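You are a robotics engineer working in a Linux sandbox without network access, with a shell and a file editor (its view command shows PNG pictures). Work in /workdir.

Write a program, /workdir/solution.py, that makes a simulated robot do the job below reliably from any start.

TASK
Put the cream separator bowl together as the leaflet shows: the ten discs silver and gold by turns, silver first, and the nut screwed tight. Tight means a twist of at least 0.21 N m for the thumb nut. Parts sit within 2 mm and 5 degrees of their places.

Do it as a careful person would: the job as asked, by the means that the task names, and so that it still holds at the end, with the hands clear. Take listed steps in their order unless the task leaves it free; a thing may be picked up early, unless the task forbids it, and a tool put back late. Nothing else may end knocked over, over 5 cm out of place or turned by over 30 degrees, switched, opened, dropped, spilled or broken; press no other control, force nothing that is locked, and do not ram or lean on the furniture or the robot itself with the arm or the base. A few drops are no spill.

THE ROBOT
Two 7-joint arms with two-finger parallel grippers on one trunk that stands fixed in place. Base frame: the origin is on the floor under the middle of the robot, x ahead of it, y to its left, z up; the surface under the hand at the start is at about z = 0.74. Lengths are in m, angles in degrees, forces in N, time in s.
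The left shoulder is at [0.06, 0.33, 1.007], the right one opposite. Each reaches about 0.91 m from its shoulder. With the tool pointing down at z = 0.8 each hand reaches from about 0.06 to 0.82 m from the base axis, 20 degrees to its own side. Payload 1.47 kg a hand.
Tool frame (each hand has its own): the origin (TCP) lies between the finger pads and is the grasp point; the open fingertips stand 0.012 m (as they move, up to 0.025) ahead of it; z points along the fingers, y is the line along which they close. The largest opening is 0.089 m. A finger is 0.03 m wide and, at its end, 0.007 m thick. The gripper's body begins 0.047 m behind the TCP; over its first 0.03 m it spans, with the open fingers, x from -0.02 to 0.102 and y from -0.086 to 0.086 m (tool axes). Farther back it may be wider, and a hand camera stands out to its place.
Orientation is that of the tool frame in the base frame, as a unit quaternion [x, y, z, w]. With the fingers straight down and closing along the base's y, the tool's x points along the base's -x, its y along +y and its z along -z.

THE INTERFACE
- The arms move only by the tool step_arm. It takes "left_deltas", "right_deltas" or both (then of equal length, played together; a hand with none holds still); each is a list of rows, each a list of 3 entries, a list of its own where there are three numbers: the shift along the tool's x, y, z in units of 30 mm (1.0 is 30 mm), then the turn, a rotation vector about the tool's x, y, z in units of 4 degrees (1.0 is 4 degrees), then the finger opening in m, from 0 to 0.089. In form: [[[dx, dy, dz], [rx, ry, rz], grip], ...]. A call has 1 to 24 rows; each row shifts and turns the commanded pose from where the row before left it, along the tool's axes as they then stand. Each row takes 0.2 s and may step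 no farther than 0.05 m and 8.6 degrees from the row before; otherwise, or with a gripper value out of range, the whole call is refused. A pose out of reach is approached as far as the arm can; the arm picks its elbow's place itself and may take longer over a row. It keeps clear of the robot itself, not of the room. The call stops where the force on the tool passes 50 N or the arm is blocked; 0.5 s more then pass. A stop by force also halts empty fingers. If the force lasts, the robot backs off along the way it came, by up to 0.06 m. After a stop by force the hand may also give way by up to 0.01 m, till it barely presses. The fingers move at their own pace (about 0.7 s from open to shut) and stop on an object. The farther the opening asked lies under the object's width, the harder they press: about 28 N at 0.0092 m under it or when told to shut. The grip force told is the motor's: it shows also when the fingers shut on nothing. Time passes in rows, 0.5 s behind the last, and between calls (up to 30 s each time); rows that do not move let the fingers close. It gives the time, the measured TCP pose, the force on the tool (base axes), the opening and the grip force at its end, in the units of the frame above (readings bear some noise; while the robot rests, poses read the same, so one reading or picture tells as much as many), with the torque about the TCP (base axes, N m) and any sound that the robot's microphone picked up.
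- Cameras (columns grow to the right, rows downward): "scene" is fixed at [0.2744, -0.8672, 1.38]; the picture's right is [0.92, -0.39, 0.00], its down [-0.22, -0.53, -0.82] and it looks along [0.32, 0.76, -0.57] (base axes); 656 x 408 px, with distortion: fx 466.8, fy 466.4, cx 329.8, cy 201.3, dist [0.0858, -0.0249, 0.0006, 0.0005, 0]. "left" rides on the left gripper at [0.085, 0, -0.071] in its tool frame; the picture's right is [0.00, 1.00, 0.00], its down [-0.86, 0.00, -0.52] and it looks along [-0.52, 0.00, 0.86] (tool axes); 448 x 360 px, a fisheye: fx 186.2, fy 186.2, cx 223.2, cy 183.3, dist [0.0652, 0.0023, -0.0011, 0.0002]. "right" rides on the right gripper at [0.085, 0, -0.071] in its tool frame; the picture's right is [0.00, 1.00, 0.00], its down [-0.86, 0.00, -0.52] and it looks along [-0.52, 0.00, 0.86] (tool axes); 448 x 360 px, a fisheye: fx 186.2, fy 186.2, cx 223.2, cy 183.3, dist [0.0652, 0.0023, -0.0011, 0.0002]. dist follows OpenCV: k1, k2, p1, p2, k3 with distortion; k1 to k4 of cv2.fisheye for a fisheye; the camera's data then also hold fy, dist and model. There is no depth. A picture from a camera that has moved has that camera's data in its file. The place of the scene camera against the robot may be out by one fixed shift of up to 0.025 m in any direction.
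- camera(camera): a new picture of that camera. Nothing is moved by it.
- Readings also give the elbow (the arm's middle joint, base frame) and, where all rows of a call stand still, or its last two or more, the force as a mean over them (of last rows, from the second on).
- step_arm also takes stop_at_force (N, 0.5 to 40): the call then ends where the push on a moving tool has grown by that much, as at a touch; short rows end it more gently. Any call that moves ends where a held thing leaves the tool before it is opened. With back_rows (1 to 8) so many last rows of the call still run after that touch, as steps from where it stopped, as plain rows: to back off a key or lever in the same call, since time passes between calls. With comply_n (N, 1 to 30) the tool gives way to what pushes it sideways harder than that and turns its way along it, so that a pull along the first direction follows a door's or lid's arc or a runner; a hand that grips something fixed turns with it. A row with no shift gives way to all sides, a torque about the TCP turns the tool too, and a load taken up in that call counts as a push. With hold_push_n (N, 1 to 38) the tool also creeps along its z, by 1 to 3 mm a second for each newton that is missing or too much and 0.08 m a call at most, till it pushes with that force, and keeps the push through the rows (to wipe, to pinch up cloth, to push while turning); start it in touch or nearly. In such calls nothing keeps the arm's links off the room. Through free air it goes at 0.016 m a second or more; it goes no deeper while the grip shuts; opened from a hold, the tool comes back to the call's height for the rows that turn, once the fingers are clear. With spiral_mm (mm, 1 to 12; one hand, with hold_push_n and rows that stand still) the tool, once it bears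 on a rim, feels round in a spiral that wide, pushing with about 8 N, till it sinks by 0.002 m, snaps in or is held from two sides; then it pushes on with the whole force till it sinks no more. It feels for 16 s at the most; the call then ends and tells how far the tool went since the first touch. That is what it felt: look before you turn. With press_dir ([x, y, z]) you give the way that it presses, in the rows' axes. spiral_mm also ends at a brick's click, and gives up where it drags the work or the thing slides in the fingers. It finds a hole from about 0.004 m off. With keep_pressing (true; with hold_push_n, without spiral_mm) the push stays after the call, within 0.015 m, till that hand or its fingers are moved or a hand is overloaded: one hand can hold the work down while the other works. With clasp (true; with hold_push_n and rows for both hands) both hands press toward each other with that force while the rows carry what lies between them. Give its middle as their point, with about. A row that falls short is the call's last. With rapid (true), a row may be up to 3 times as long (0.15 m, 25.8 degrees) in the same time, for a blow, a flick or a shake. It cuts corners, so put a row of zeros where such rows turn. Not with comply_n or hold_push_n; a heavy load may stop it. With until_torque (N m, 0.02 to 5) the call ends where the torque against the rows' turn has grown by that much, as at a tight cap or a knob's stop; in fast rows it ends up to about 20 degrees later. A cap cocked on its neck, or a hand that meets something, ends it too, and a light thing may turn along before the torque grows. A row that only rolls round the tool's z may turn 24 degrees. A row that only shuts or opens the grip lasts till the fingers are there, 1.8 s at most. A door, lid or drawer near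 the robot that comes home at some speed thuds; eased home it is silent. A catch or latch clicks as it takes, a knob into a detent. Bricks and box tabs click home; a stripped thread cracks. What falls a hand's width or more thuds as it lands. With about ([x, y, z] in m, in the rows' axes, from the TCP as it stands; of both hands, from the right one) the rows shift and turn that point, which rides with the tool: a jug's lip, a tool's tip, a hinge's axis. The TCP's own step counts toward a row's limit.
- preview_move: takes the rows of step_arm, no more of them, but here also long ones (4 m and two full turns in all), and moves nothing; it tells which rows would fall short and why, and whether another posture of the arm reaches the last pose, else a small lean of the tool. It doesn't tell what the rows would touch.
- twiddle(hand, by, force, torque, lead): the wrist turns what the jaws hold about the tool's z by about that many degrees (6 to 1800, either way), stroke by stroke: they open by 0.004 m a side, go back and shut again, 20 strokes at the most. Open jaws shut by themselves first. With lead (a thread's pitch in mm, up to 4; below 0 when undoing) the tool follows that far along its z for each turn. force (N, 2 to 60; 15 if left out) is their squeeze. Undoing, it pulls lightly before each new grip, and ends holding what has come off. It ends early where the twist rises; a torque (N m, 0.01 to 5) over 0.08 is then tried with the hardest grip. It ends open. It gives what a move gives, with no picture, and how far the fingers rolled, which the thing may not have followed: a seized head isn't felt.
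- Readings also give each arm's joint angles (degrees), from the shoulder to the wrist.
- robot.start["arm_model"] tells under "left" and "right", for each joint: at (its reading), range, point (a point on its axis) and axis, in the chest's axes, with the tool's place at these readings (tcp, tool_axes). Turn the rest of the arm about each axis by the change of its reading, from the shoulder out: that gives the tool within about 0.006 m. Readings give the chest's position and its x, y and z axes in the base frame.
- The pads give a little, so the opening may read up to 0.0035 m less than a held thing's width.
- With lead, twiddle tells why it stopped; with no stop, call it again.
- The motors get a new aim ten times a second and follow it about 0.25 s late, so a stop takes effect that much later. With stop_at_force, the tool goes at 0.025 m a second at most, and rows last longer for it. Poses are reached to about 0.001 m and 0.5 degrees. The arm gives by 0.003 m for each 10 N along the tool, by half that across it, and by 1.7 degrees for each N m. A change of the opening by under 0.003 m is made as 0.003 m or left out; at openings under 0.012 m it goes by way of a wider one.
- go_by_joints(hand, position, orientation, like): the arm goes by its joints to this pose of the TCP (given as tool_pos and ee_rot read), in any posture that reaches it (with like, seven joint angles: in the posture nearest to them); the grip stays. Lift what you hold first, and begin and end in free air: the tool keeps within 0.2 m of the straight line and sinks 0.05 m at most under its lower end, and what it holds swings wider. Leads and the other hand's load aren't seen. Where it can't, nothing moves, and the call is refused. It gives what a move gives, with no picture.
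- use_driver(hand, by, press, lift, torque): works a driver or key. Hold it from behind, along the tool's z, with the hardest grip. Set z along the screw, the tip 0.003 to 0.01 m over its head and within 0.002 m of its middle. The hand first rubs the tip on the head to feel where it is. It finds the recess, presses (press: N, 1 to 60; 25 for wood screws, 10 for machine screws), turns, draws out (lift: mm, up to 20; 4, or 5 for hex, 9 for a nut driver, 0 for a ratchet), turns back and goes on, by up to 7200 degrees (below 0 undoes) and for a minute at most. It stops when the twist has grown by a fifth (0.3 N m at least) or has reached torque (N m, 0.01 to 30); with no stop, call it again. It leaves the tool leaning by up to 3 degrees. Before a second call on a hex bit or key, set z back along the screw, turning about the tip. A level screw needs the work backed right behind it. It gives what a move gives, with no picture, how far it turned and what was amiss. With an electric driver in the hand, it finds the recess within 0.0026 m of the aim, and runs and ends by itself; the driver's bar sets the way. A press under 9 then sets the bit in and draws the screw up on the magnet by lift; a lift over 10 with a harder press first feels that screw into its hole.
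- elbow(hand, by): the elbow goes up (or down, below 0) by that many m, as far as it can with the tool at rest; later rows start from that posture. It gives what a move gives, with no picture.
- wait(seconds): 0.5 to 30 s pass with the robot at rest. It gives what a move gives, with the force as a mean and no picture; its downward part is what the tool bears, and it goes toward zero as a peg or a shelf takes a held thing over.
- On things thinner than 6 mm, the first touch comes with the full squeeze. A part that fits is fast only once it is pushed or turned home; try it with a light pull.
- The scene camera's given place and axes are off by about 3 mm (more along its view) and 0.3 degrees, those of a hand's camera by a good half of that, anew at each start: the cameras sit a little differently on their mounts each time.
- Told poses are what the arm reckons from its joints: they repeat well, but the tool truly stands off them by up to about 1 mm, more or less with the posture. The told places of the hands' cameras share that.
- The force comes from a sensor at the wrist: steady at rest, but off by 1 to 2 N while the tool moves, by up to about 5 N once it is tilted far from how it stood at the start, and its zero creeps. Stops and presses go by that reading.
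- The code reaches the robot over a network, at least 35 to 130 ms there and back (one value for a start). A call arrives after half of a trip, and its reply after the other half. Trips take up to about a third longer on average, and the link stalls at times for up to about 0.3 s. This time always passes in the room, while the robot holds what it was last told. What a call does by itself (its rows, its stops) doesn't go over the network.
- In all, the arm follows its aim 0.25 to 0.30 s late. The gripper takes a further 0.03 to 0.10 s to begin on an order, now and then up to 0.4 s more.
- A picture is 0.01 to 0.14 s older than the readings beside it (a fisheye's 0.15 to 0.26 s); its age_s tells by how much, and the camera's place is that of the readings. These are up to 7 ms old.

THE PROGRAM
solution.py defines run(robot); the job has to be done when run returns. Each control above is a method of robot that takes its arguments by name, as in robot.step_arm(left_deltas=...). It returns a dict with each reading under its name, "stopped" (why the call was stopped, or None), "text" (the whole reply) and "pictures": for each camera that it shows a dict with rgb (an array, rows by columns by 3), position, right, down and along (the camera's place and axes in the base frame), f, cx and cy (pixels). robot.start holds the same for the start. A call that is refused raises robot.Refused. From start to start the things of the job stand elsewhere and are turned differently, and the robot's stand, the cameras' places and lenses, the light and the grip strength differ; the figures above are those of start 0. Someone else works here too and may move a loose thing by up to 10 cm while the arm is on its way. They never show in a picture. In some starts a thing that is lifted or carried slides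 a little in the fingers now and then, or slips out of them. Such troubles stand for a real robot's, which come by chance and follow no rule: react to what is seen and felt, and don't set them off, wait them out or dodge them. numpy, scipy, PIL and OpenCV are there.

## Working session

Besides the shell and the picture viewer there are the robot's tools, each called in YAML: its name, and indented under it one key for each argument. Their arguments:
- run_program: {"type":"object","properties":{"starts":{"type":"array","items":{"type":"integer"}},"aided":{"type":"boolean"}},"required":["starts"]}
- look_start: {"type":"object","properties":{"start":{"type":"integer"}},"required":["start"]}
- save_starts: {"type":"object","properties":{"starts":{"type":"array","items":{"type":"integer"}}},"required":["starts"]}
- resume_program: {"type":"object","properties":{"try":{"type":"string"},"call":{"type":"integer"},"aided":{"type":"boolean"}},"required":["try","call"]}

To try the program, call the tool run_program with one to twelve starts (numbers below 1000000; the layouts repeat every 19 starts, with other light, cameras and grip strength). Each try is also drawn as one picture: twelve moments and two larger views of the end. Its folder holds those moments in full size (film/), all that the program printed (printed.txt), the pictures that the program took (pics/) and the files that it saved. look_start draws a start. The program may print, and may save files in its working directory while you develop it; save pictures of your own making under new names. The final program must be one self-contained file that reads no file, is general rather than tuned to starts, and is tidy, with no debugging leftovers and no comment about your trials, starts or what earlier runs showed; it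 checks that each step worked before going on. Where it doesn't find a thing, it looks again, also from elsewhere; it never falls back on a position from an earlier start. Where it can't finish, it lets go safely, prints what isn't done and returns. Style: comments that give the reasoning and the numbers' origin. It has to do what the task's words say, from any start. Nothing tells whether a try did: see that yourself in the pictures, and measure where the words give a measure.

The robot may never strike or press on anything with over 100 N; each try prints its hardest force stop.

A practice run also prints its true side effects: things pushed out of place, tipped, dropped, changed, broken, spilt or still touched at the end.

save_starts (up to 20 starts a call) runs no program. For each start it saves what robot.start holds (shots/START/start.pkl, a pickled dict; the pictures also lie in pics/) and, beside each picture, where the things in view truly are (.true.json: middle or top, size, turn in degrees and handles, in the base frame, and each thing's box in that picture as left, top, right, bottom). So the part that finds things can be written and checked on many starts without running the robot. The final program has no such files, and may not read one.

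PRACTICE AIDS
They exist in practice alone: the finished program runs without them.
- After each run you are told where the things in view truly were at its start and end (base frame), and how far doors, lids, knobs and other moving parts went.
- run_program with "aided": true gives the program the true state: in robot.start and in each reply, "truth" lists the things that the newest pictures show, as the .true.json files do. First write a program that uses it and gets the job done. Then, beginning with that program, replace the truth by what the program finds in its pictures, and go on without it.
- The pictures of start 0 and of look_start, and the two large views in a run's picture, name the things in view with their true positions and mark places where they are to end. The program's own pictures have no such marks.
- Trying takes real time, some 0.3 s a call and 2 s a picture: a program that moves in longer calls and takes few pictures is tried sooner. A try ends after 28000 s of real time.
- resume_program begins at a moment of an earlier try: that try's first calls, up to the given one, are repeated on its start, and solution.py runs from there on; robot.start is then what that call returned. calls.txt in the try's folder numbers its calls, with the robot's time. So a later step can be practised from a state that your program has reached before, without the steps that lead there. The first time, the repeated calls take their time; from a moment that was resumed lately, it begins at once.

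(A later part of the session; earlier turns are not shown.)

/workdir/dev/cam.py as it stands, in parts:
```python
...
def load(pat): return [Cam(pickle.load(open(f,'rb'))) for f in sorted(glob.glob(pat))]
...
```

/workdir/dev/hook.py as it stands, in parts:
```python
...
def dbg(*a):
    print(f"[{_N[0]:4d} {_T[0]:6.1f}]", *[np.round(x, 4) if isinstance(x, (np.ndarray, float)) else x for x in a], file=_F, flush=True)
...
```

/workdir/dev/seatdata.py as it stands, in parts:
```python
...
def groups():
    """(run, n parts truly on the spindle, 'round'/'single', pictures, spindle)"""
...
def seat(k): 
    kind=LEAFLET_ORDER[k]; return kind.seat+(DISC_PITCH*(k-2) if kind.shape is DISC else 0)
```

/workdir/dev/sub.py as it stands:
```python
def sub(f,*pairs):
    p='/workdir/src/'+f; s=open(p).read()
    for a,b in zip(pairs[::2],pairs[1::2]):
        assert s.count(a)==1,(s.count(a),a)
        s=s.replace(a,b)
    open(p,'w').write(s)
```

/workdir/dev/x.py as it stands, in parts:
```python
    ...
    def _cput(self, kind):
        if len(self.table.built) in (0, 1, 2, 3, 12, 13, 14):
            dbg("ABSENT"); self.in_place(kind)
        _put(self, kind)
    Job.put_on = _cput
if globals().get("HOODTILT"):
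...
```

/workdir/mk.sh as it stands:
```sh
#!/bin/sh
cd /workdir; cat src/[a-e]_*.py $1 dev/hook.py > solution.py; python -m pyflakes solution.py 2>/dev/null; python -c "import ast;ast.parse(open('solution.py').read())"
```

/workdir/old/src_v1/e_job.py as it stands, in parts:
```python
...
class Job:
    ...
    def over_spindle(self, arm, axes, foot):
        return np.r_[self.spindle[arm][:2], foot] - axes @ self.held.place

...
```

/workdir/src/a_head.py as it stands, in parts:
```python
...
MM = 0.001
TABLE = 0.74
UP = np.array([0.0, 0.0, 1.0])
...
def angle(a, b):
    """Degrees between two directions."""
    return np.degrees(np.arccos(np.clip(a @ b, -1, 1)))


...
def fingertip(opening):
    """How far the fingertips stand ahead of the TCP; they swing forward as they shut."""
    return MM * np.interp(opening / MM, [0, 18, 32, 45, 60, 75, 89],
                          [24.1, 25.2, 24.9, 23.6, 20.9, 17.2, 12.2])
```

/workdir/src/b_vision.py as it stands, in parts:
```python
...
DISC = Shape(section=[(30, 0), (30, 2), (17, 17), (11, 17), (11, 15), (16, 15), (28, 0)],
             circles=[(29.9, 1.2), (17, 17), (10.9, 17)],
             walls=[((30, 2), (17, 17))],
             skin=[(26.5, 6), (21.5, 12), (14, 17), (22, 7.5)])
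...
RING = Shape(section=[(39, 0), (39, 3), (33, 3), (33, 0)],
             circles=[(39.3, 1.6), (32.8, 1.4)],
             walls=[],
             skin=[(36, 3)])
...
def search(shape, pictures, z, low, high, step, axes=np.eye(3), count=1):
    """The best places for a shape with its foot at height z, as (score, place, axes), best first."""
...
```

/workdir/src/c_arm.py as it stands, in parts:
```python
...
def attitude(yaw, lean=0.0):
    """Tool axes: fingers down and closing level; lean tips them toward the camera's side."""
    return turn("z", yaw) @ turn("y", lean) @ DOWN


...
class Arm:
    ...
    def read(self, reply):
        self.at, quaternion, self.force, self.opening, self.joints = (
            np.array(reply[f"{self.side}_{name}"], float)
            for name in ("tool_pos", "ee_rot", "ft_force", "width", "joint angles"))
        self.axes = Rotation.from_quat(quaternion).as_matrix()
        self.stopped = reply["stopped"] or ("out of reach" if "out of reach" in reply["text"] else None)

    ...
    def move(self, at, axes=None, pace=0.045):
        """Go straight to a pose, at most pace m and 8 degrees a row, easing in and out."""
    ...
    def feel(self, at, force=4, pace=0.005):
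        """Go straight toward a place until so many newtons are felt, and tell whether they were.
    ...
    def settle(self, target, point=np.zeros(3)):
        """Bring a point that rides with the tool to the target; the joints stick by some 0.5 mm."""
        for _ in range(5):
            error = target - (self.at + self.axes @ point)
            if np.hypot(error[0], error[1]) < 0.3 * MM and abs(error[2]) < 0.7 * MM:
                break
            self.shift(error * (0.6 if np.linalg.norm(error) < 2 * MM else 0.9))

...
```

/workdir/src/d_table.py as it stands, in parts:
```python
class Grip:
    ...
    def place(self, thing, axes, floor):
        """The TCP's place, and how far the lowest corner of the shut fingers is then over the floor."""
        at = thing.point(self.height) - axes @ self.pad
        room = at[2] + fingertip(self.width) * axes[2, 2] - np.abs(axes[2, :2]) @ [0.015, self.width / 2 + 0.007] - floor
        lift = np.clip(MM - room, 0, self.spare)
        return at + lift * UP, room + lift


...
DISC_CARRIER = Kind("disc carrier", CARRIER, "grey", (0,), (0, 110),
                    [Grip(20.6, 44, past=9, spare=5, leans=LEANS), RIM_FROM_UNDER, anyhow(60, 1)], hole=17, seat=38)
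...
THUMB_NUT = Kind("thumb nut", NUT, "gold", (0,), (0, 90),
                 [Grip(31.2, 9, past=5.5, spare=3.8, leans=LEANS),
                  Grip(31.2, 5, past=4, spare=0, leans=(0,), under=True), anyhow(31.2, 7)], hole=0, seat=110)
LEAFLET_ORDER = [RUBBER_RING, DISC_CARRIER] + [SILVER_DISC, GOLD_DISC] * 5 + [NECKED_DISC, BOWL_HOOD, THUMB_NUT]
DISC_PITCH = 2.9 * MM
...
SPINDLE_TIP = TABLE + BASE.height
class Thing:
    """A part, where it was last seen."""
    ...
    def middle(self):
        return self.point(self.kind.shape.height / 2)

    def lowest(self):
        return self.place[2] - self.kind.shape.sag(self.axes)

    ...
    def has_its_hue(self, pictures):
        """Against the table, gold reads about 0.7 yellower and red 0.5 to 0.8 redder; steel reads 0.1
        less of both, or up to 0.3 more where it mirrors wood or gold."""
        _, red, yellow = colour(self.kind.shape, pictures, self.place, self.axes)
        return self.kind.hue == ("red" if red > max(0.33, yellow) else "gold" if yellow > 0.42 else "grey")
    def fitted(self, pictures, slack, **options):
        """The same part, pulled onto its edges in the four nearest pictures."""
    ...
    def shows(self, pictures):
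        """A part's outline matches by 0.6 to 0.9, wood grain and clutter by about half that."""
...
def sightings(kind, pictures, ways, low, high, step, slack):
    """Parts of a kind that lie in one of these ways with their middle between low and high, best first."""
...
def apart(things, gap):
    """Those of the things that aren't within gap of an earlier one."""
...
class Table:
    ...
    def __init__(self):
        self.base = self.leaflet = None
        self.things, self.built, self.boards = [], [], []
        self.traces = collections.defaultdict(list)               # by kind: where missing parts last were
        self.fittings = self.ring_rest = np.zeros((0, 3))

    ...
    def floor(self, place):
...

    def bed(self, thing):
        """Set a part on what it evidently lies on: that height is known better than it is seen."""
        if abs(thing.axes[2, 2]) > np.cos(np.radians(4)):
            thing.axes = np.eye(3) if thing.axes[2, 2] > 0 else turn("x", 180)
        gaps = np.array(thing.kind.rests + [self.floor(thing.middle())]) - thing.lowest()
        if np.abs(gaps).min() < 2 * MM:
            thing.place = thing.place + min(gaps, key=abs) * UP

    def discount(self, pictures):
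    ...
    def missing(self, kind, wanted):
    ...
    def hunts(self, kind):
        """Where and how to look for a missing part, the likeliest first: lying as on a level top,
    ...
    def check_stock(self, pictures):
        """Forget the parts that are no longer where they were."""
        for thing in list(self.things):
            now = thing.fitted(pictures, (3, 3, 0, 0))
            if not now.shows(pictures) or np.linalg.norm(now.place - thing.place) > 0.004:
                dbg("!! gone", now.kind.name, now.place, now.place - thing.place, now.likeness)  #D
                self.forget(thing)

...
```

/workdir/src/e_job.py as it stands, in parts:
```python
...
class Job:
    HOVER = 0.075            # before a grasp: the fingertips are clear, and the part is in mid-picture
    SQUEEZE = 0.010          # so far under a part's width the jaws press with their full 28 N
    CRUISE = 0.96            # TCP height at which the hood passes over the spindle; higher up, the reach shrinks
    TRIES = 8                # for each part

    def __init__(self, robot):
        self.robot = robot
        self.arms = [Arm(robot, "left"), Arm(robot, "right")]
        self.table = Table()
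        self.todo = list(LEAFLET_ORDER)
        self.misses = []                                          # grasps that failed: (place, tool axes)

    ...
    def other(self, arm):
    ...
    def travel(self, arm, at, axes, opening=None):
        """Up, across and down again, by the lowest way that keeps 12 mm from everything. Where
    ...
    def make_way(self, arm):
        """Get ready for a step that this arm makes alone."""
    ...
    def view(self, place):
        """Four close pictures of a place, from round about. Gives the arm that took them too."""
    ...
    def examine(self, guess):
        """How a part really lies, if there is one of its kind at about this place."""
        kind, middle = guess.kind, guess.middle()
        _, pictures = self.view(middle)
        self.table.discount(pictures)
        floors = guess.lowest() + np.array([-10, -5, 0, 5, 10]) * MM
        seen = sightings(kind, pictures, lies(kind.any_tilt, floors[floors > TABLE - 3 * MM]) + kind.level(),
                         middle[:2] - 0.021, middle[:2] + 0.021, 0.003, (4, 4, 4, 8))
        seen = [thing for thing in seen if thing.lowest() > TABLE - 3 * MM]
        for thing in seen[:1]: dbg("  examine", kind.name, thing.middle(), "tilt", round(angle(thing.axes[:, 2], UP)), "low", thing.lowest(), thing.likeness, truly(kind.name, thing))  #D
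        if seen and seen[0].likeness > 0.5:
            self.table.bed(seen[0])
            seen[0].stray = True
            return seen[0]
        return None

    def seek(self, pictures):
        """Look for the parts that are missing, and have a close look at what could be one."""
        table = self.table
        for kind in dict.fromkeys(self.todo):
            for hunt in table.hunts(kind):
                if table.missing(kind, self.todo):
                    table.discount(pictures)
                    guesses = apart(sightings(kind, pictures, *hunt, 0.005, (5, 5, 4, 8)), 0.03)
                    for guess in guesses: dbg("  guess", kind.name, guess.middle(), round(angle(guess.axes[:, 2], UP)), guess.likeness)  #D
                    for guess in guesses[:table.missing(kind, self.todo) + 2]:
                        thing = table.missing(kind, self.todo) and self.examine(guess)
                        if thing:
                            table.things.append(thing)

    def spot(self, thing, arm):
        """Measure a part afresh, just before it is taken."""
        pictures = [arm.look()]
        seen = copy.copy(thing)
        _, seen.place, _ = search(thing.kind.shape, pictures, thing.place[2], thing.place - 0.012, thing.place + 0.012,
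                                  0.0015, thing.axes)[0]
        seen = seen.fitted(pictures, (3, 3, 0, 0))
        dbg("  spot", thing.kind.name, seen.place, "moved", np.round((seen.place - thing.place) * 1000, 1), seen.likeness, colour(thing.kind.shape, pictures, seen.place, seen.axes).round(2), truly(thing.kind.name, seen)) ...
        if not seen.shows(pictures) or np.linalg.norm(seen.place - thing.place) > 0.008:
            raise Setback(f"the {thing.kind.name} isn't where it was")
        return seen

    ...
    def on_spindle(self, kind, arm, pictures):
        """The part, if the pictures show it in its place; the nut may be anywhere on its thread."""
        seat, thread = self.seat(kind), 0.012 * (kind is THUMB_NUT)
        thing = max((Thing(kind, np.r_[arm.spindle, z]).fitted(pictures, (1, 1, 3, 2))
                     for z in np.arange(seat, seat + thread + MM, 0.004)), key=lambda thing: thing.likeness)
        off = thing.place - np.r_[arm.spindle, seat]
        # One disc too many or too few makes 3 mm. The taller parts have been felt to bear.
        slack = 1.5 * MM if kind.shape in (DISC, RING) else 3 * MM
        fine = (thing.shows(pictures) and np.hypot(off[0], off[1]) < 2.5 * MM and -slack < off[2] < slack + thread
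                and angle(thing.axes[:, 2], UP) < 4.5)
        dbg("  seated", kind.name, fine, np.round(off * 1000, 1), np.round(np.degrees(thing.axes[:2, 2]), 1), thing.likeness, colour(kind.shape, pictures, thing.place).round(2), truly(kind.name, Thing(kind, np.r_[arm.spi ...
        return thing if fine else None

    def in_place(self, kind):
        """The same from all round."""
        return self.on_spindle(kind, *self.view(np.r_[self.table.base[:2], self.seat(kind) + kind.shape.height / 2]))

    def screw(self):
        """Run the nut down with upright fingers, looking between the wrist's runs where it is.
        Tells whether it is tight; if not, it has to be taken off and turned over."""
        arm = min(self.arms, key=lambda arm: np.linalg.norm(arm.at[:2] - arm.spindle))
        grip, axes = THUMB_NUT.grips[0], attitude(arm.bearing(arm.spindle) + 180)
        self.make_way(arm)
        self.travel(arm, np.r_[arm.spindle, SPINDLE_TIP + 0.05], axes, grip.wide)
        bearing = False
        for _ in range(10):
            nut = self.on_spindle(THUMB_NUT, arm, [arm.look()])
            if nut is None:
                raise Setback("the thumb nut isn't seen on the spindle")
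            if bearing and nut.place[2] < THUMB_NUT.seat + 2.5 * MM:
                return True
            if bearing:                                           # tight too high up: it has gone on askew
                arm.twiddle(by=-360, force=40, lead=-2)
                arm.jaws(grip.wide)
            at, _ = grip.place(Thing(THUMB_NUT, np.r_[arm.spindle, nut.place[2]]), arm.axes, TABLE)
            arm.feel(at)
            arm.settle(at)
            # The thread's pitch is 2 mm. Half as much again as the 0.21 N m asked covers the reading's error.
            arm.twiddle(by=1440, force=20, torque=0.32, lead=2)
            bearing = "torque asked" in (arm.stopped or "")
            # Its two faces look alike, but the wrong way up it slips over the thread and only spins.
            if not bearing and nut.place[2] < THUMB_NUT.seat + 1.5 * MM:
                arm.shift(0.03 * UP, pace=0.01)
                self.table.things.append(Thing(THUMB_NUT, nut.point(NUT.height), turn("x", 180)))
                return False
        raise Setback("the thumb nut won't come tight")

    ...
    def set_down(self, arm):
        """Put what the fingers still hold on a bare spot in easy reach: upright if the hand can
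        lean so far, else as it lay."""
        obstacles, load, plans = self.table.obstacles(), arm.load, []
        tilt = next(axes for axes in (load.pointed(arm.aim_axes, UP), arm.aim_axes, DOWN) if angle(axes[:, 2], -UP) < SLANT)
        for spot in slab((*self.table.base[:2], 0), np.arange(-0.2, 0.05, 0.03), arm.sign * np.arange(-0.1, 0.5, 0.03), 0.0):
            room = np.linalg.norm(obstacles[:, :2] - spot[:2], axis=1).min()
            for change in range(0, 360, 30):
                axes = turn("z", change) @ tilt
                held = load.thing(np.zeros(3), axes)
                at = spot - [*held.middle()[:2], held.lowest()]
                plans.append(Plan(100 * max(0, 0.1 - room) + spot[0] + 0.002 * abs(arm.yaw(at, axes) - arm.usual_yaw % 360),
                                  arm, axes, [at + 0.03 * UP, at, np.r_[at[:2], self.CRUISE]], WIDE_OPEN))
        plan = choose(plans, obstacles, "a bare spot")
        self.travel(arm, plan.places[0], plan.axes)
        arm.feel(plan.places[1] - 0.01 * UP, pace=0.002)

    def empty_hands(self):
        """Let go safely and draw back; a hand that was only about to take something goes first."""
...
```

View /tmp/a.png

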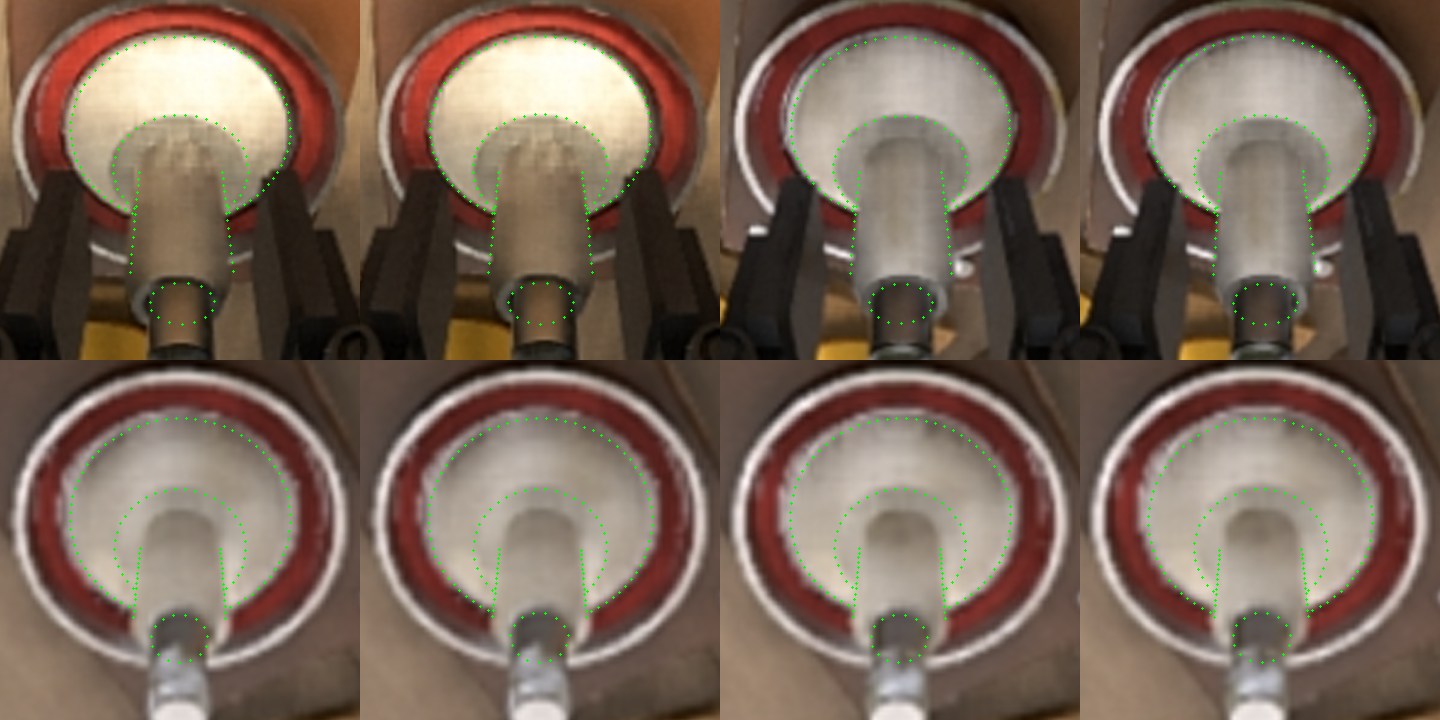

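```bash
cd /workdir; cat > /tmp/f3.py <<'EOF'
exec(open('dev/sub.py').read())
sub('e_job.py',
'''        # One disc too many or too few makes 3 mm. The taller parts have been felt to bear.
        slack = 1.5 * MM if kind.shape in (DISC, RING) else 3 * MM
''','''        # A ring beside its groove lies 2 mm high, a disc too many makes 2.9 mm. The taller parts have
        # been felt to bear, and their height is seen less well, the more so where steel is on steel.
        slack = MM * (1.5 if kind.shape is RING else 2.4 if kind.shape is DISC else 5 if kind.hue == "grey" else 3)
''',
'''    def in_place(self, kind):
        """The same from all round."""
        return self.on_spindle(kind, *self.view(np.r_[self.table.base[:2], self.seat(kind) + kind.shape.height / 2]))

''','''    def over_spindle(self, z, opening):
        """Bring the nearer hand upright over the spindle, with its wrist in the middle of its range."""
        arm = min(self.arms, key=lambda arm: np.linalg.norm(arm.at[:2] - arm.spindle))
        self.make_way(arm)
        self.travel(arm, np.r_[arm.spindle, z], attitude(arm.bearing(arm.spindle) + 180), opening)
        return arm

    def in_place(self, kind):
        """Whether a part is in its place. A coloured one is looked at from all round; of a steel
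        one the top is felt, with the fingers either side of the spindle or the carrier's tube."""
        if kind.hue != "grey":
            return self.on_spindle(kind, *self.view(np.r_[self.table.base[:2], self.seat(kind) + kind.shape.height / 2]))
        opening = 0.016 if kind is DISC_CARRIER else 0.025
        arm, top = self.over_spindle(self.CRUISE, opening), self.seat(kind) + kind.shape.height + fingertip(opening)
        for z, pace in ((max(top, SPINDLE_TIP + fingertip(opening)) + 0.005, 0.005), (top + 0.004, 0.005), (top - 0.004, 0.001)):
            arm.settle(np.r_[arm.spindle, arm.aim[2]])
            if arm.feel(np.r_[arm.aim[:2], z], pace=pace):
                break
        off = arm.at[2] - top
        dbg("!! felt", kind.name, round(off * 1000, 1), arm.force)  #D
        arm.move(np.r_[arm.aim[:2], self.CRUISE], pace=0.02)
        return abs(off) < (DISC_PITCH / 2 if kind.shape is DISC else 2.5 * MM)

''',
'''        arm = min(self.arms, key=lambda arm: np.linalg.norm(arm.at[:2] - arm.spindle))
        grip, axes = THUMB_NUT.grips[0], attitude(arm.bearing(arm.spindle) + 180)
        self.make_way(arm)
        self.travel(arm, np.r_[arm.spindle, SPINDLE_TIP + 0.05], axes, grip.wide)
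        bearing = False
''','''        grip, bearing = THUMB_NUT.grips[0], False
        arm = self.over_spindle(SPINDLE_TIP + 0.05, grip.wide)
''',
'''        seen = [thing for thing in seen if thing.lowest() > TABLE - 3 * MM]
''','''        seen = list(filter(self.table.has_room_for, seen))
''')
s=open('src/e_job.py').read()
a=s.index('    def seek(self, pictures):'); b=s.index('    def spot(self')
s=s[:a]+'''    def seek(self, pictures):
        """Look for the parts that are missing, and have a close look at what could be one. From close
        by, clutter matches by up to 0.55; such a find is taken only where no better one turns up."""
        table = self.table
        for kind in dict.fromkeys(self.todo):
            doubtful = []
            for hunt in table.hunts(kind):
                if table.missing(kind, self.todo):
                    table.discount(pictures)
                    guesses = apart(filter(table.has_room_for, sightings(kind, pictures, *hunt, 0.005, (5, 5, 4, 8))), 0.03)
                    for guess in guesses: dbg("  guess", kind.name, guess.middle(), round(angle(guess.axes[:, 2], UP)), guess.likeness)  #D
                    for guess in guesses[:table.missing(kind, self.todo) + 2]:
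                        thing = table.missing(kind, self.todo) and self.examine(guess)
                        if thing:
                            (table.things if thing.likeness > 0.58 else doubtful).append(thing)
            doubtful = sorted(filter(table.has_room_for, doubtful), key=lambda thing: -thing.likeness)
            table.things += apart(doubtful, 0.03)[:table.missing(kind, self.todo)]

'''+s[b:]
open('src/e_job.py','w').write(s)
sub('d_table.py',
'''    def bed(self, thing):''','''    def has_room_for(self, thing):
        """Whether a part can be there: not sunk into what it lies on, and not a known one seen again."""
        return (thing.lowest() > TABLE - 6 * MM and thing.middle()[2] > self.floor(thing.middle()) - 2 * MM
                and all(np.linalg.norm(other.middle() - thing.middle()) > 0.01 for other in self.things))

    def bed(self, thing):''',
'''        """Forget the parts that are no longer where they were."""''',
'''        """Forget the parts that are no longer where they were, and strays, which are sought afresh."""''',
'''            if not now.shows(pictures) or np''','''            if thing.stray or not now.shows(pictures) or np''')
EOF
python /tmp/f3.py; cat > /tmp/t.py <<'EOF'
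exec(open('/workdir/dev/seatdata.py').read())
G=groups(); R=collections.defaultdict(list)
for run,n,k,how,P,sp in G:
    for j,lab in((k-1,'present'),(k,'absent')):
        if not 0<=j<15 or (lab=='absent' and how=='single'): continue
        kind=LEAFLET_ORDER[j]; th=0.012*(kind is THUMB_NUT)
        t=max((Thing(kind,np.r_[sp,z]).fitted(P,(1,1,3,2)) for z in np.arange(seat(j),seat(j)+th+MM,0.004)),key=lambda t:t.likeness)
        off=(t.place-np.r_[sp,seat(j)])*1000
        R[kind.name,how,lab].append((off[2],np.hypot(*off[:2]),angle(t.axes[:,2],UP),t.likeness,t.has_its_hue(P)))
for k in sorted(R):
    v=np.array(R[k],float); print(k,len(v),'z',v[:,0].min().round(1),v[:,0].max().round(1),'xy',v[:,1].max().round(1),'tilt',v[:,2].max().round(1),'lik',v[:,3].min().round(2),v[:,3].max().round(2),'hue',int(v[:,4].sum()))
EOF
python /tmp/t.py
```

```text
('bowl hood', 'round', 'absent') 3 z 2.2 3.2 xy 1.8 tilt 2.0 lik 0.32 0.46 hue 1
('bowl hood', 'round', 'present') 2 z -0.4 -0.3 xy 1.4 tilt 1.1 lik 0.67 0.68 hue 2
('bowl hood', 'single', 'present') 4 z -1.8 -0.0 xy 2.3 tilt 1.7 lik 0.63 0.75 hue 4
('disc carrier', 'round', 'absent') 10 z 2.9 4.0 xy 1.7 tilt 1.8 lik 0.3 0.38 hue 10
('disc carrier', 'round', 'present') 8 z 0.8 3.2 xy 1.3 tilt 1.8 lik 0.51 0.58 hue 8
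('disc carrier', 'single', 'present') 7 z 1.8 4.6 xy 3.4 tilt 1.1 lik 0.46 0.62 hue 7
('gold disc', 'round', 'absent') 4 z -1.9 -1.0 xy 0.7 tilt 1.6 lik 0.49 0.64 hue 0
('gold disc', 'round', 'present') 15 z -0.7 0.5 xy 1.1 tilt 0.8 lik 0.64 0.71 hue 15
('gold disc', 'single', 'present') 29 z -0.7 0.9 xy 1.6 tilt 1.4 lik 0.59 0.85 hue 29
('necked disc', 'round', 'absent') 7 z 1.9 4.0 xy 1.8 tilt 4.6 lik 0.54 0.56 hue 0
('necked disc', 'round', 'present') 3 z -0.1 0.2 xy 1.1 tilt 3.1 lik 0.2 0.68 hue 2
('necked disc', 'single', 'present') 4 z -0.2 0.9 xy 1.2 tilt 1.2 lik 0.63 0.65 hue 4
('rubber ring', 'round', 'absent') 11 z -1.9 -0.6 xy 1.5 tilt 5.1 lik 0.41 0.64 hue 0
('rubber ring', 'round', 'present') 10 z -0.7 0.1 xy 1.2 tilt 2.6 lik 0.84 0.87 hue 10
('silver disc', 'round', 'absent') 16 z -2.9 0.6 xy 1.1 tilt 1.7 lik 0.46 0.71 hue 8
('silver disc', 'round', 'present') 4 z 1.0 1.9 xy 0.9 tilt 1.2 lik 0.49 0.64 hue 4
('silver disc', 'single', 'present') 29 z -0.1 1.6 xy 1.4 tilt 1.9 lik 0.61 0.71 hue 29
('thumb nut', 'round', 'absent') 2 z -5.4 -5.4 xy 1.6 tilt 1.3 lik 0.34 0.41 hue 0
('thumb nut', 'single', 'present') 6 z -1.9 10.9 xy 0.9 tilt 3.3 lik 0.81 0.89 hue 6
```

```bash
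cd /workdir; python - <<'EOF'
s=open('dev/chaos.py').read()
s=s.replace('''        if len(self.table.built) in (0, 1, 2, 3, 12, 13, 14):
            dbg("ABSENT"); self.in_place(kind)
        _put(self, kind)
''','''        test = len(self.table.built) in (1, 2, 4, 10, 13)
        if test: dbg("!! ABSENT", self.in_place(kind))
        _put(self, kind)
        if test:
            last = self.table.built.pop(); dbg("!! PRESENT", self.in_place(kind)); self.table.built.append(last)
''')
open('dev/chaos.py','w').write(s)
EOF
echo 'DROPS={"rubber ring":1,"disc carrier":1,"silver disc":2,"gold disc":1,"necked disc":1,"bowl hood":1,"thumb nut":1}; SHARE=0.6; TILT=50; ABSENT=True' > dev/x.py; cat dev/chaos.py >> dev/x.py; ./mk.sh dev/x.py
```

```text
(no output)
```

run_program:
  starts: [59,60,61]
  aided: true

```text
start 59: the program ran to its end; ended at 1799 s after 1192 calls; force stops 0; side effects: none; picture: runs/035_start59/film.png
truly, at the start (base frame, m): rubber ring middle [0.68, -0.005, 0.757], turned -104.0 degrees; disc carrier middle [0.646, 0.126, 0.769], turned 6.0 degrees; silver disc middle [0.428, 0.355, 0.771], turned -90.0 degrees; gold disc middle [0.479, -0.137, 0.771], turned -99.0 degrees; silver disc middle [0.428, 0.269, 0.771], turned -90.0 degrees; gold disc middle [0.466, -0.222, 0.771], turned -99.0 degrees; silver disc middle [0.427, 0.183, 0.771], turned -90.0 degrees; gold disc middle [0.454, -0.307, 0.771], turned -99.0 degrees; silver disc middle [0.512, 0.355, 0.771], turned -90.0 degrees; gold disc middle [0.562, -0.15, 0.771], turned -99.0 degrees; silver disc middle [0.512, 0.269, 0.771], turned -90.0 degrees; gold disc middle [0.549, -0.235, 0.771], turned -99.0 degrees; necked disc middle [0.511, 0.183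, 0.777], turned -90.0 degrees; bowl hood middle [0.715, -0.161, 0.775], turned -82.0 degrees; thumb nut middle [0.747, -0.285, 0.747], turned 51.0 degrees; peg board middle [0.508, -0.228, 0.763], turned -99.0 degrees
truly, at the end (base frame, m): rubber ring middle [0.51, 0.001, 0.777], turned -103.0 degrees; disc carrier middle [0.51, 0.0, 0.807], turned 0.0 degrees; gold disc middle [0.51, 0.0, 0.792], turned -96.0 degrees; silver disc middle [0.51, 0.0, 0.801], turned -89.0 degrees; gold disc middle [0.51, 0.0, 0.804], turned -97.0 degrees; silver disc middle [0.51, 0.0, 0.789], turned -87.0 degrees; silver disc middle [0.51, -0.001, 0.807], turned -92.0 degrees; gold disc middle [0.51, 0.0, 0.798], turned -97.0 degrees; silver disc middle [0.51, -0.001, 0.795], turned -54.0 degrees; gold disc middle [0.51, -0.001, 0.81], turned -97.0 degrees; necked disc middle [0.511, -0.001, 0.825], turned -90.0 degrees; bowl hood middle [0.511, 0.0, 0.814], turned -83.0 degrees; thumb nut middle [0.51, 0.0, 0.857], turned 73.0 degrees; peg board middle [0.47, 0.269, 0.763], turned -90.0 degrees; peg board middle [0.508, -0.228, 0.763], turned -99.0 degrees
Setback: the rubber ring left the fingers.
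Setback: the disc carrier left the fingers.
Setback: the silver disc left the fingers.
Setback: the silver disc left the fingers.
Setback: the necked disc left the fingers.
The bowl is together and the nut is tight.

start 60: the program ran to its end; ended at 1651 s after 992 calls; force stops 0; side effects: none; picture: runs/035_start60/film.png
truly, at the start (base frame, m): rubber ring middle [0.704, -0.086, 0.757], turned -100.0 degrees; disc carrier middle [0.737, 0.27, 0.769], turned 10.0 degrees; silver disc middle [0.503, 0.243, 0.771], turned -73.0 degrees; gold disc middle [0.53, -0.212, 0.771], turned -112.0 degrees; silver disc middle [0.528, 0.16, 0.771], turned -73.0 degrees; gold disc middle [0.497, -0.292, 0.771], turned -112.0 degrees; silver disc middle [0.552, 0.078, 0.771], turned -73.0 degrees; gold disc middle [0.464, -0.371, 0.771], turned -112.0 degrees; silver disc middle [0.584, 0.266, 0.771], turned -73.0 degrees; gold disc middle [0.608, -0.244, 0.771], turned -112.0 degrees; silver disc middle [0.608, 0.184, 0.771], turned -73.0 degrees; gold disc middle [0.575, -0.324, 0.771], turned -112.0 degrees; necked disc middle [0.633, 0.102, 0.777], turned -73.0 degrees; bowl hood middle [0.75, -0.211, 0.775], turned 62.0 degrees; thumb nut middle [0.782, -0.353, 0.747], turned -43.0 degrees; peg board middle [0.568, 0.172, 0.763], turned -73.0 degrees
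truly, at the end (base frame, m): rubber ring middle [0.61, -0.05, 0.777], turned -97.0 degrees; bowl hood middle [0.609, -0.05, 0.814], turned 29.0 degrees; thumb nut middle [0.61, -0.05, 0.857], turned -19.0 degrees; peg board middle [0.536, -0.308, 0.763], turned -112.0 degrees; peg board middle [0.568, 0.172, 0.763], turned -73.0 degrees
Setback: the bowl hood left the fingers.
Setback: the bowl hood left the fingers.
The bowl is together and the nut is tight.

start 61: the program ran to its end; ended at 2495 s after 1572 calls; force stops 0; side effects: none; picture: runs/035_start61/film.png
truly, at the start (base frame, m): rubber ring middle [0.608, -0.038, 0.757], turned -87.0 degrees; disc carrier middle [0.423, 0.297, 0.769], turned -131.0 degrees; silver disc middle [0.608, 0.321, 0.771], turned -108.0 degrees; gold disc middle [0.463, -0.169, 0.771], turned -79.0 degrees; silver disc middle [0.582, 0.239, 0.771], turned -108.0 degrees; gold disc middle [0.479, -0.254, 0.771], turned -79.0 degrees; silver disc middle [0.556, 0.157, 0.771], turned -108.0 degrees; gold disc middle [0.495, -0.338, 0.771], turned -79.0 degrees; silver disc middle [0.688, 0.295, 0.771], turned -108.0 degrees; gold disc middle [0.545, -0.153, 0.771], turned -79.0 degrees; silver disc middle [0.662, 0.213, 0.771], turned -108.0 degrees; gold disc middle [0.561, -0.238, 0.771], turned -79.0 degrees; necked disc middle [0.636, 0.131, 0.777], turned -108.0 degrees; bowl hood middle [0.707, -0.117, 0.775], turned -5.0 degrees; thumb nut middle [0.723, -0.214, 0.747], turned 5.0 degrees; peg board middle [0.52, -0.246, 0.763], turned -79.0 degrees
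truly, at the end (base frame, m): bowl hood middle [0.51, 0.001, 0.814], turned 0.0 degrees; thumb nut middle [0.51, 0.0, 0.857], turned 138.0 degrees; peg board middle [0.622, 0.226, 0.763], turned -108.0 degrees; peg board middle [0.52, -0.246, 0.763], turned -79.0 degrees
Setback: the rubber ring left the fingers.
Setback: the disc carrier left the fingers.
Setback: the silver disc left the fingers.
Setback: the silver disc left the fingers.
Setback: the necked disc left the fingers.
Setback: the bowl hood left the fingers.
Setback: the thumb nut left the fingers.
Setback: the thumb nut has to be put down and taken another way.
Setback: no thumb nut is to be seen.
The bowl is together and the nut is tight.
```

```bash
cd /workdir; grep -h "!! felt" runs/035*/log.txt | awk '{printf "%s:%s ", $(NF-4>0?5:5), $0 ~ /x/ ? "" : ""}' >/dev/null; for s in 59 60 61; do grep -h "!! felt" runs/035_start$s/log.txt | sed -E 's/.*felt (\w+) \w+ ([-0-9.]+).*/\1 \2/' | tr '\n' ';'; echo; done; python dev/anom.py runs/035* | grep -v "held .*SLID\|felt\|ABSENT\|PRESENT\|plan the rubber\|left the fingers\|it sank" | cut -c1-130
```

```text
disc -3.5;disc -0.5;silver -2.9;silver 0.0;silver 0.2;silver -3.5;silver -0.5;silver -3.4;silver 0.1;bowl -4.4;bowl -0.8;
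disc -4.0;disc -1.8;silver -3.5;silver -0.4;silver -2.6;silver -0.3;silver -3.2;silver -0.4;bowl -3.8;bowl -0.7;
disc -4.0;disc -1.6;disc -1.8;silver -3.1;silver -1.3;silver -2.8;silver -1.2;silver -2.8;silver -1.1;bowl -3.8;bowl -0.1;
== 035_start59 [1192 1799.1] cpu 110.52 The bowl is together and the nut is tigh
[ 70 121.1] PART rubber ring
113 !! DROP rubber ring [ 0.506 -0.004 0.886] tilt 31
134 seated rubber ring False [-0.1 0.1 -0.7] [-0.9 0.5] 0.458 [ 0. -0.11 -0.14] TRUE d=[26.4 4.3 10.5] tilt=13
170 !! TRUTH rubber ring [0.536, 0.003, 0.788] tilt 13
184 examine rubber ring [0.536 0.001 0.788] tilt 13 low 0.778 0.863 TRUE d=[-0.3 1.8 -0.6] tilt=13
[ 236 358.2] PART disc carrier
268 !! DROP disc carrier [0.645 0.125 0.799] tilt 0
308 !! TRUTH disc carrier [0.646, 0.127, 0.769] tilt 0
321 examine disc carrier [0.645 0.125 0.769] tilt 0 low 0.739 0.685 TRUE d=[ 0.8 1.7 -0.4] tilt=0
[ 370 539.7] PART silver disc
405 !! DROP silver disc [ 0.508 -0.002 0.887] tilt 9
[ 479 687.9] PART silver disc
524 !! DROP silver disc [0.512 0.273 0.889] tilt 49
580 examine silver disc [0.652 0.198 0.750] tilt 179 low 0.741 0.903 None
580 plan the silver disc left yaw 285 slant 0 under cost 1.01
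609 offered [-1.7 -0.5 -0.8] 0.575 TRUE d=[2.4 0.3 0.6] tilt=88
[ 813 1144.4] PART silver disc
[ 926 1296.4] PART necked disc
949 !! DROP necked disc [0.510 0.181 0.824] tilt 0
1002 examine necked disc [0.511 0.180 0.777] tilt 0 low 0.760 0.819 TRUE d=[ 0.3 1.8 -0.3] tilt=0
[1039 1445.1] PART bowl hood
== 035_start60 [ 992 1650.5] cpu 145.8485 The bowl is together and the nut is tigh
[ 70 120.8] PART rubber ring
[ 142 246.9] PART disc carrier
[ 207 350.3] PART silver disc
[ 302 493.1] PART silver disc
[ 525 790.5] PART silver disc
[ 663 976.6] PART bowl hood
704 < right stopped in row 5 (right hand): the held thing left the tool; the commanded pose is now the measured one [] [0.747, -0.
743 !! TRUTH bowl hood [0.76, -0.203, 0.775] tilt 0
759 examine bowl hood [ 0.759 -0.203 0.775] tilt 0 low 0.739 0.674 TRUE d=[ 1. 0.3 -0.3] tilt=0
777 < right stopped in row 5 (right hand): the held thing left the tool; the commanded pose is now the measured one [] [0.755, -0.
816 !! TRUTH bowl hood [0.84, -0.165, 0.774] tilt 119
835 examine bowl hood [ 0.840 -0.164 0.773 ] tilt 118 low 0.738 0.667 TRUE d=[-0.2 -0.6 1. ] tilt=119
835 plan the bowl hood right yaw 192 slant 40 under cost 2.34
867 offered [0.9 0.5 1.7] 0.484 TRUE d=[ 1.3 0.2 -0.8] tilt=92
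== 035_start61 [1572 2494.6] cpu 533.438 The bowl is together and the nut is tigh
[ 70 120.7] PART rubber ring
110 !! DROP rubber ring [ 0.557 -0.018 0.886] tilt 0
150 !! TRUTH rubber ring [0.744, -0.025, 0.741] tilt 0
167 examine rubber ring [ 0.744 -0.024 0.742] tilt 0 low 0.740 0.962 TRUE d=[-0.6 -0.6 -1.4] tilt=0
[ 222 359.3] PART disc carrier
253 !! DROP disc carrier [0.423 0.296 0.779 ] tilt 0
294 !! TRUTH disc carrier [0.387, 0.313, 0.769] tilt 0
307 examine disc carrier [0.387 0.313 0.770] tilt 0 low 0.740 0.706 TRUE d=[-0.9 -0.3 -1.2] tilt=0
[ 364 562.1] PART silver disc
409 !! DROP silver disc [0.556 0.156 0.802] tilt 0
461 examine silver disc [0.556 0.156 0.771] tilt 0 low 0.762 0.816 TRUE d=[-0.6 0.3 -0.3] tilt=0
[ 538 795.4] PART silver disc
577 !! DROP silver disc [0.582 0.238 0.801] tilt 0
630 examine silver disc [0.582 0.238 0.771] tilt 0 low 0.763 0.810 TRUE d=[-0.9 0.5 -0.6] tilt=0
[ 852 1194.3] PART silver disc
[ 957 1338.5] PART necked disc
983 !! DROP necked disc [0.641 0.122 0.856] tilt 40
1041 examine necked disc [0.686 0.025 0.757 ] tilt 180 low 0.740 0.941 None
1041 plan the necked disc left yaw 285 slant 8 under cost 1.34
1073 offered [0.7 0.6 1.5] 0.714 TRUE d=[ 1. -2.3 -0.4] tilt=90
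[1094 1550.4] PART bowl hood
1133 !! DROP bowl hood [ 0.707 -0.116 0.797] tilt 0
1173 !! TRUTH bowl hood [0.704, -0.117, 0.775] tilt 0
1189 examine bowl hood [ 0.704 -0.116 0.775] tilt 0 low 0.74 0.659 TRUE d=[-0.8 -0.2 -0.7] tilt=0
[1244 1774.1] PART thumb nut
1305 !! TRUTH thumb nut [0.72, -0.224, 0.756] tilt 90
1321 examine thumb nut [ 0.72 -0.224 0.755] tilt 92 low 0.74 0.629 TRUE d=[0. 0.2 0.1] tilt=90
1321 plan the thumb nut right yaw 80 slant 4 MAKESHIFT cost 8.08
1341 !! Setback the thumb nut has to be put down and taken another way
1382 !! TRUTH thumb nut [0.312, -0.471, 0.756] tilt 90
1382 !! Setback no thumb nut is to be seen
1415 !! TRUTH thumb nut [0.312, -0.471, 0.756] tilt 90
1428 examine thumb nut [ 0.312 -0.470 0.756] tilt 92 low 0.740 0.644 TRUE d=[-0.2 -0.2 -0.1] tilt=90
1487 plan the thumb nut right yaw 75 slant 0 under cost 1.96
1514 offered [-0.3 0.4 -1.8] 0.625 TRUE d=[ 0.1 -0.3 1.6] tilt=90
```

```bash
cd /workdir; python - <<'EOF'
import glob,re
for f in sorted(glob.glob('runs/0*/log.txt')):
    L=open(f).read().split('\n'); part='';grip=''; out=[]
    for i,l in enumerate(L):
        if '] PART' in l: part=l.split('PART ')[1]
        if '  grip ' in l: grip=l; gi=i
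        if ('left the fingers' in l and 'Setback' in l and not any('DROP' in x for x in L[max(0,i-5):i])):
            p=L[i-1]; m=re.search(r'row (\d+).*?\[(0\.\d+, -?\d\.\d+, \d\.\d+)\]',p)
            out.append(f"{part.split()[-1]}:{'lift' if not any('lifted' in x for x in L[gi:i]) else 'carry'} r{m.group(1) if m else '-'} dt={float(l[6:12])-float(grip[6:12]):.1f}")
    if out: print(f.split('/')[1],out)
print(len(glob.glob('runs/0*/log.txt')))
EOF
sed 's/  */ /g' runs/035_start60/log.txt | awk '$2>=690 && $2<=778' | grep -v "boards\|guess" | cut -c1-230
```

```text
023_start40 ['hood:lift r5 dt=1.5']
024_start45 ['nut:carry r6 dt=3.3']
025_start46 ['hood:lift r5 dt=1.8']
025_start49 ['carrier:carry r9 dt=9.2']
029_start51 ['disc:lift r3 dt=1.0', 'disc:lift r4 dt=1.1']
029_start52 ['ring:lift r5 dt=1.6', 'nut:carry r6 dt=3.3']
031_start51 ['ring:lift r5 dt=1.6']
033_start51 ['ring:lift r5 dt=1.8', 'hood:carry r8 dt=5.5']
034_start58 ['carrier:carry r6 dt=3.4']
035_start60 ['hood:lift r5 dt=1.8', 'hood:carry r5 dt=3.1']
035_start61 ['nut:carry r4 dt=4.6']
52
[ 697 1025.9] spot bowl hood [ 0.7497 -0.211 0.74 ] moved [0.5 0.2 0. ] 0.6123 [-0.1 -0.11 -0.11] TRUE d=[ 0.3 0. -0.5] tilt=0
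[ 703 1031.3] grip 0.0367 [ 0.7 0.2 -0.3]
[ 704 1033.1] < right stopped in row 5 (right hand): the held thing left the tool; the commanded pose is now the measured one [] [0.7478, -0.2136, 0.8556] [0.4, -0.1, -0.4] 0.0265
[ 704 1033.1] !! Setback the bowl hood left the fingers
[ 708 1040.7] lag right [-1.3 -1.4 -2.4] 0.6325 [ -9.8 -18. -11.6 124.9 -3.4 72.3 80.2]
[ 743 1079.0] !! TRUTH bowl hood [0.76, -0.203, 0.775] tilt 0
[ 743 1079.0] plan a close view right yaw 150 slant 15 cost 2.08
[ 759 1124.6] examine bowl hood [ 0.759 -0.2033 0.7753] tilt 0 low 0.7395 0.6743 TRUE d=[ 1. 0.3 -0.3] tilt=0
[ 759 1124.6] plan the bowl hood right yaw 180 slant 8 cost 0.52
[ 765 1149.1] spot bowl hood [ 0.7591 -0.2034 0.74 ] moved [-0.1 -0.3 0. ] 0.6817 [-0.28 -0.06 -0.08] TRUE d=[ 0.9 0.4 -0.5] tilt=0
[ 774 1157.3] spot bowl hood [ 0.7588 -0.2033 0.74 ] moved [-0.3 0.1 0. ] 0.5996 [-0.23 -0.1 -0.13] TRUE d=[ 1.2 0.3 -0.5] tilt=0
[ 775 1158.7] grip 0.0367 [ 0.4 0. -0.2]
[ 776 1160.3] lifted 0.0367 [ 0.1 0.3 -1.5]
[ 776 1160.3] plan the spindle right yaw 180 slant 8 cost 0.0
[ 777 1161.8] < right stopped in row 5 (right hand): the held thing left the tool; the commanded pose is now the measured one [] [0.7554, -0.203, 0.932] [0.5, 0.4, -0.7] 0.0269
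[ 777 1161.8] !! Setback the bowl hood left the fingers
```

```bash
cd /workdir; cat > /tmp/f4.py <<'EOF'
exec(open('dev/sub.py').read())
sub('e_job.py',
'''        arm, top = self.over_spindle(self.CRUISE, opening), self.seat(kind) + kind.shape.height + fingertip(opening)
        for z, pace in ((max(top, SPINDLE_TIP + fingertip(opening)) + 0.005, 0.005), (top + 0.004, 0.005), (top - 0.004, 0.001)):
''','''        arm, tip = self.over_spindle(self.CRUISE, opening), fingertip(opening) - 0.4 * MM     # as it gives at a touch
        top = self.seat(kind) + kind.shape.height + tip
        for z, pace in ((SPINDLE_TIP + tip + 0.005, 0.005), (top + 0.004, 0.005), (top - 0.006, 0.001)):
''',
'else 2.5 * MM)\n\n    def screw','else 3 * MM)\n\n    def screw',
'TRIES = 8                #','TRIES = 12               #',
'''        arm.feel(plan.places[1] - 0.01 * UP, pace=0.002)
''','''        arm.feel(plan.places[1] - 0.01 * UP, pace=0.002)
        self.table.put_aside.append(load.thing(arm.at, arm.axes))
''',
'''        table = self.table
        for kind in dict.fromkeys(self.todo):
            doubtful = []
''','''        table = self.table
        while table.put_aside:
            thing = self.examine(table.put_aside.pop())
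            table.things += [thing] if thing and table.missing(thing.kind, self.todo) else []
        for kind in dict.fromkeys(self.todo):
            doubtful = []
''')
sub('d_table.py','''        self.things, self.built, self.boards = [], [], []
''','''        self.things, self.built, self.put_aside, self.boards = [], [], [], []
''')
EOF
python /tmp/f4.py
echo 'DROPS={"rubber ring":1,"disc carrier":1,"gold disc":1,"necked disc":1,"bowl hood":1,"thumb nut":1}; SHARE=0.85; TILT=70; ABSENT=False' > dev/x.py; cat dev/chaos.py >> dev/x.py; ./mk.sh dev/x.py
```

```text
(no output)
```

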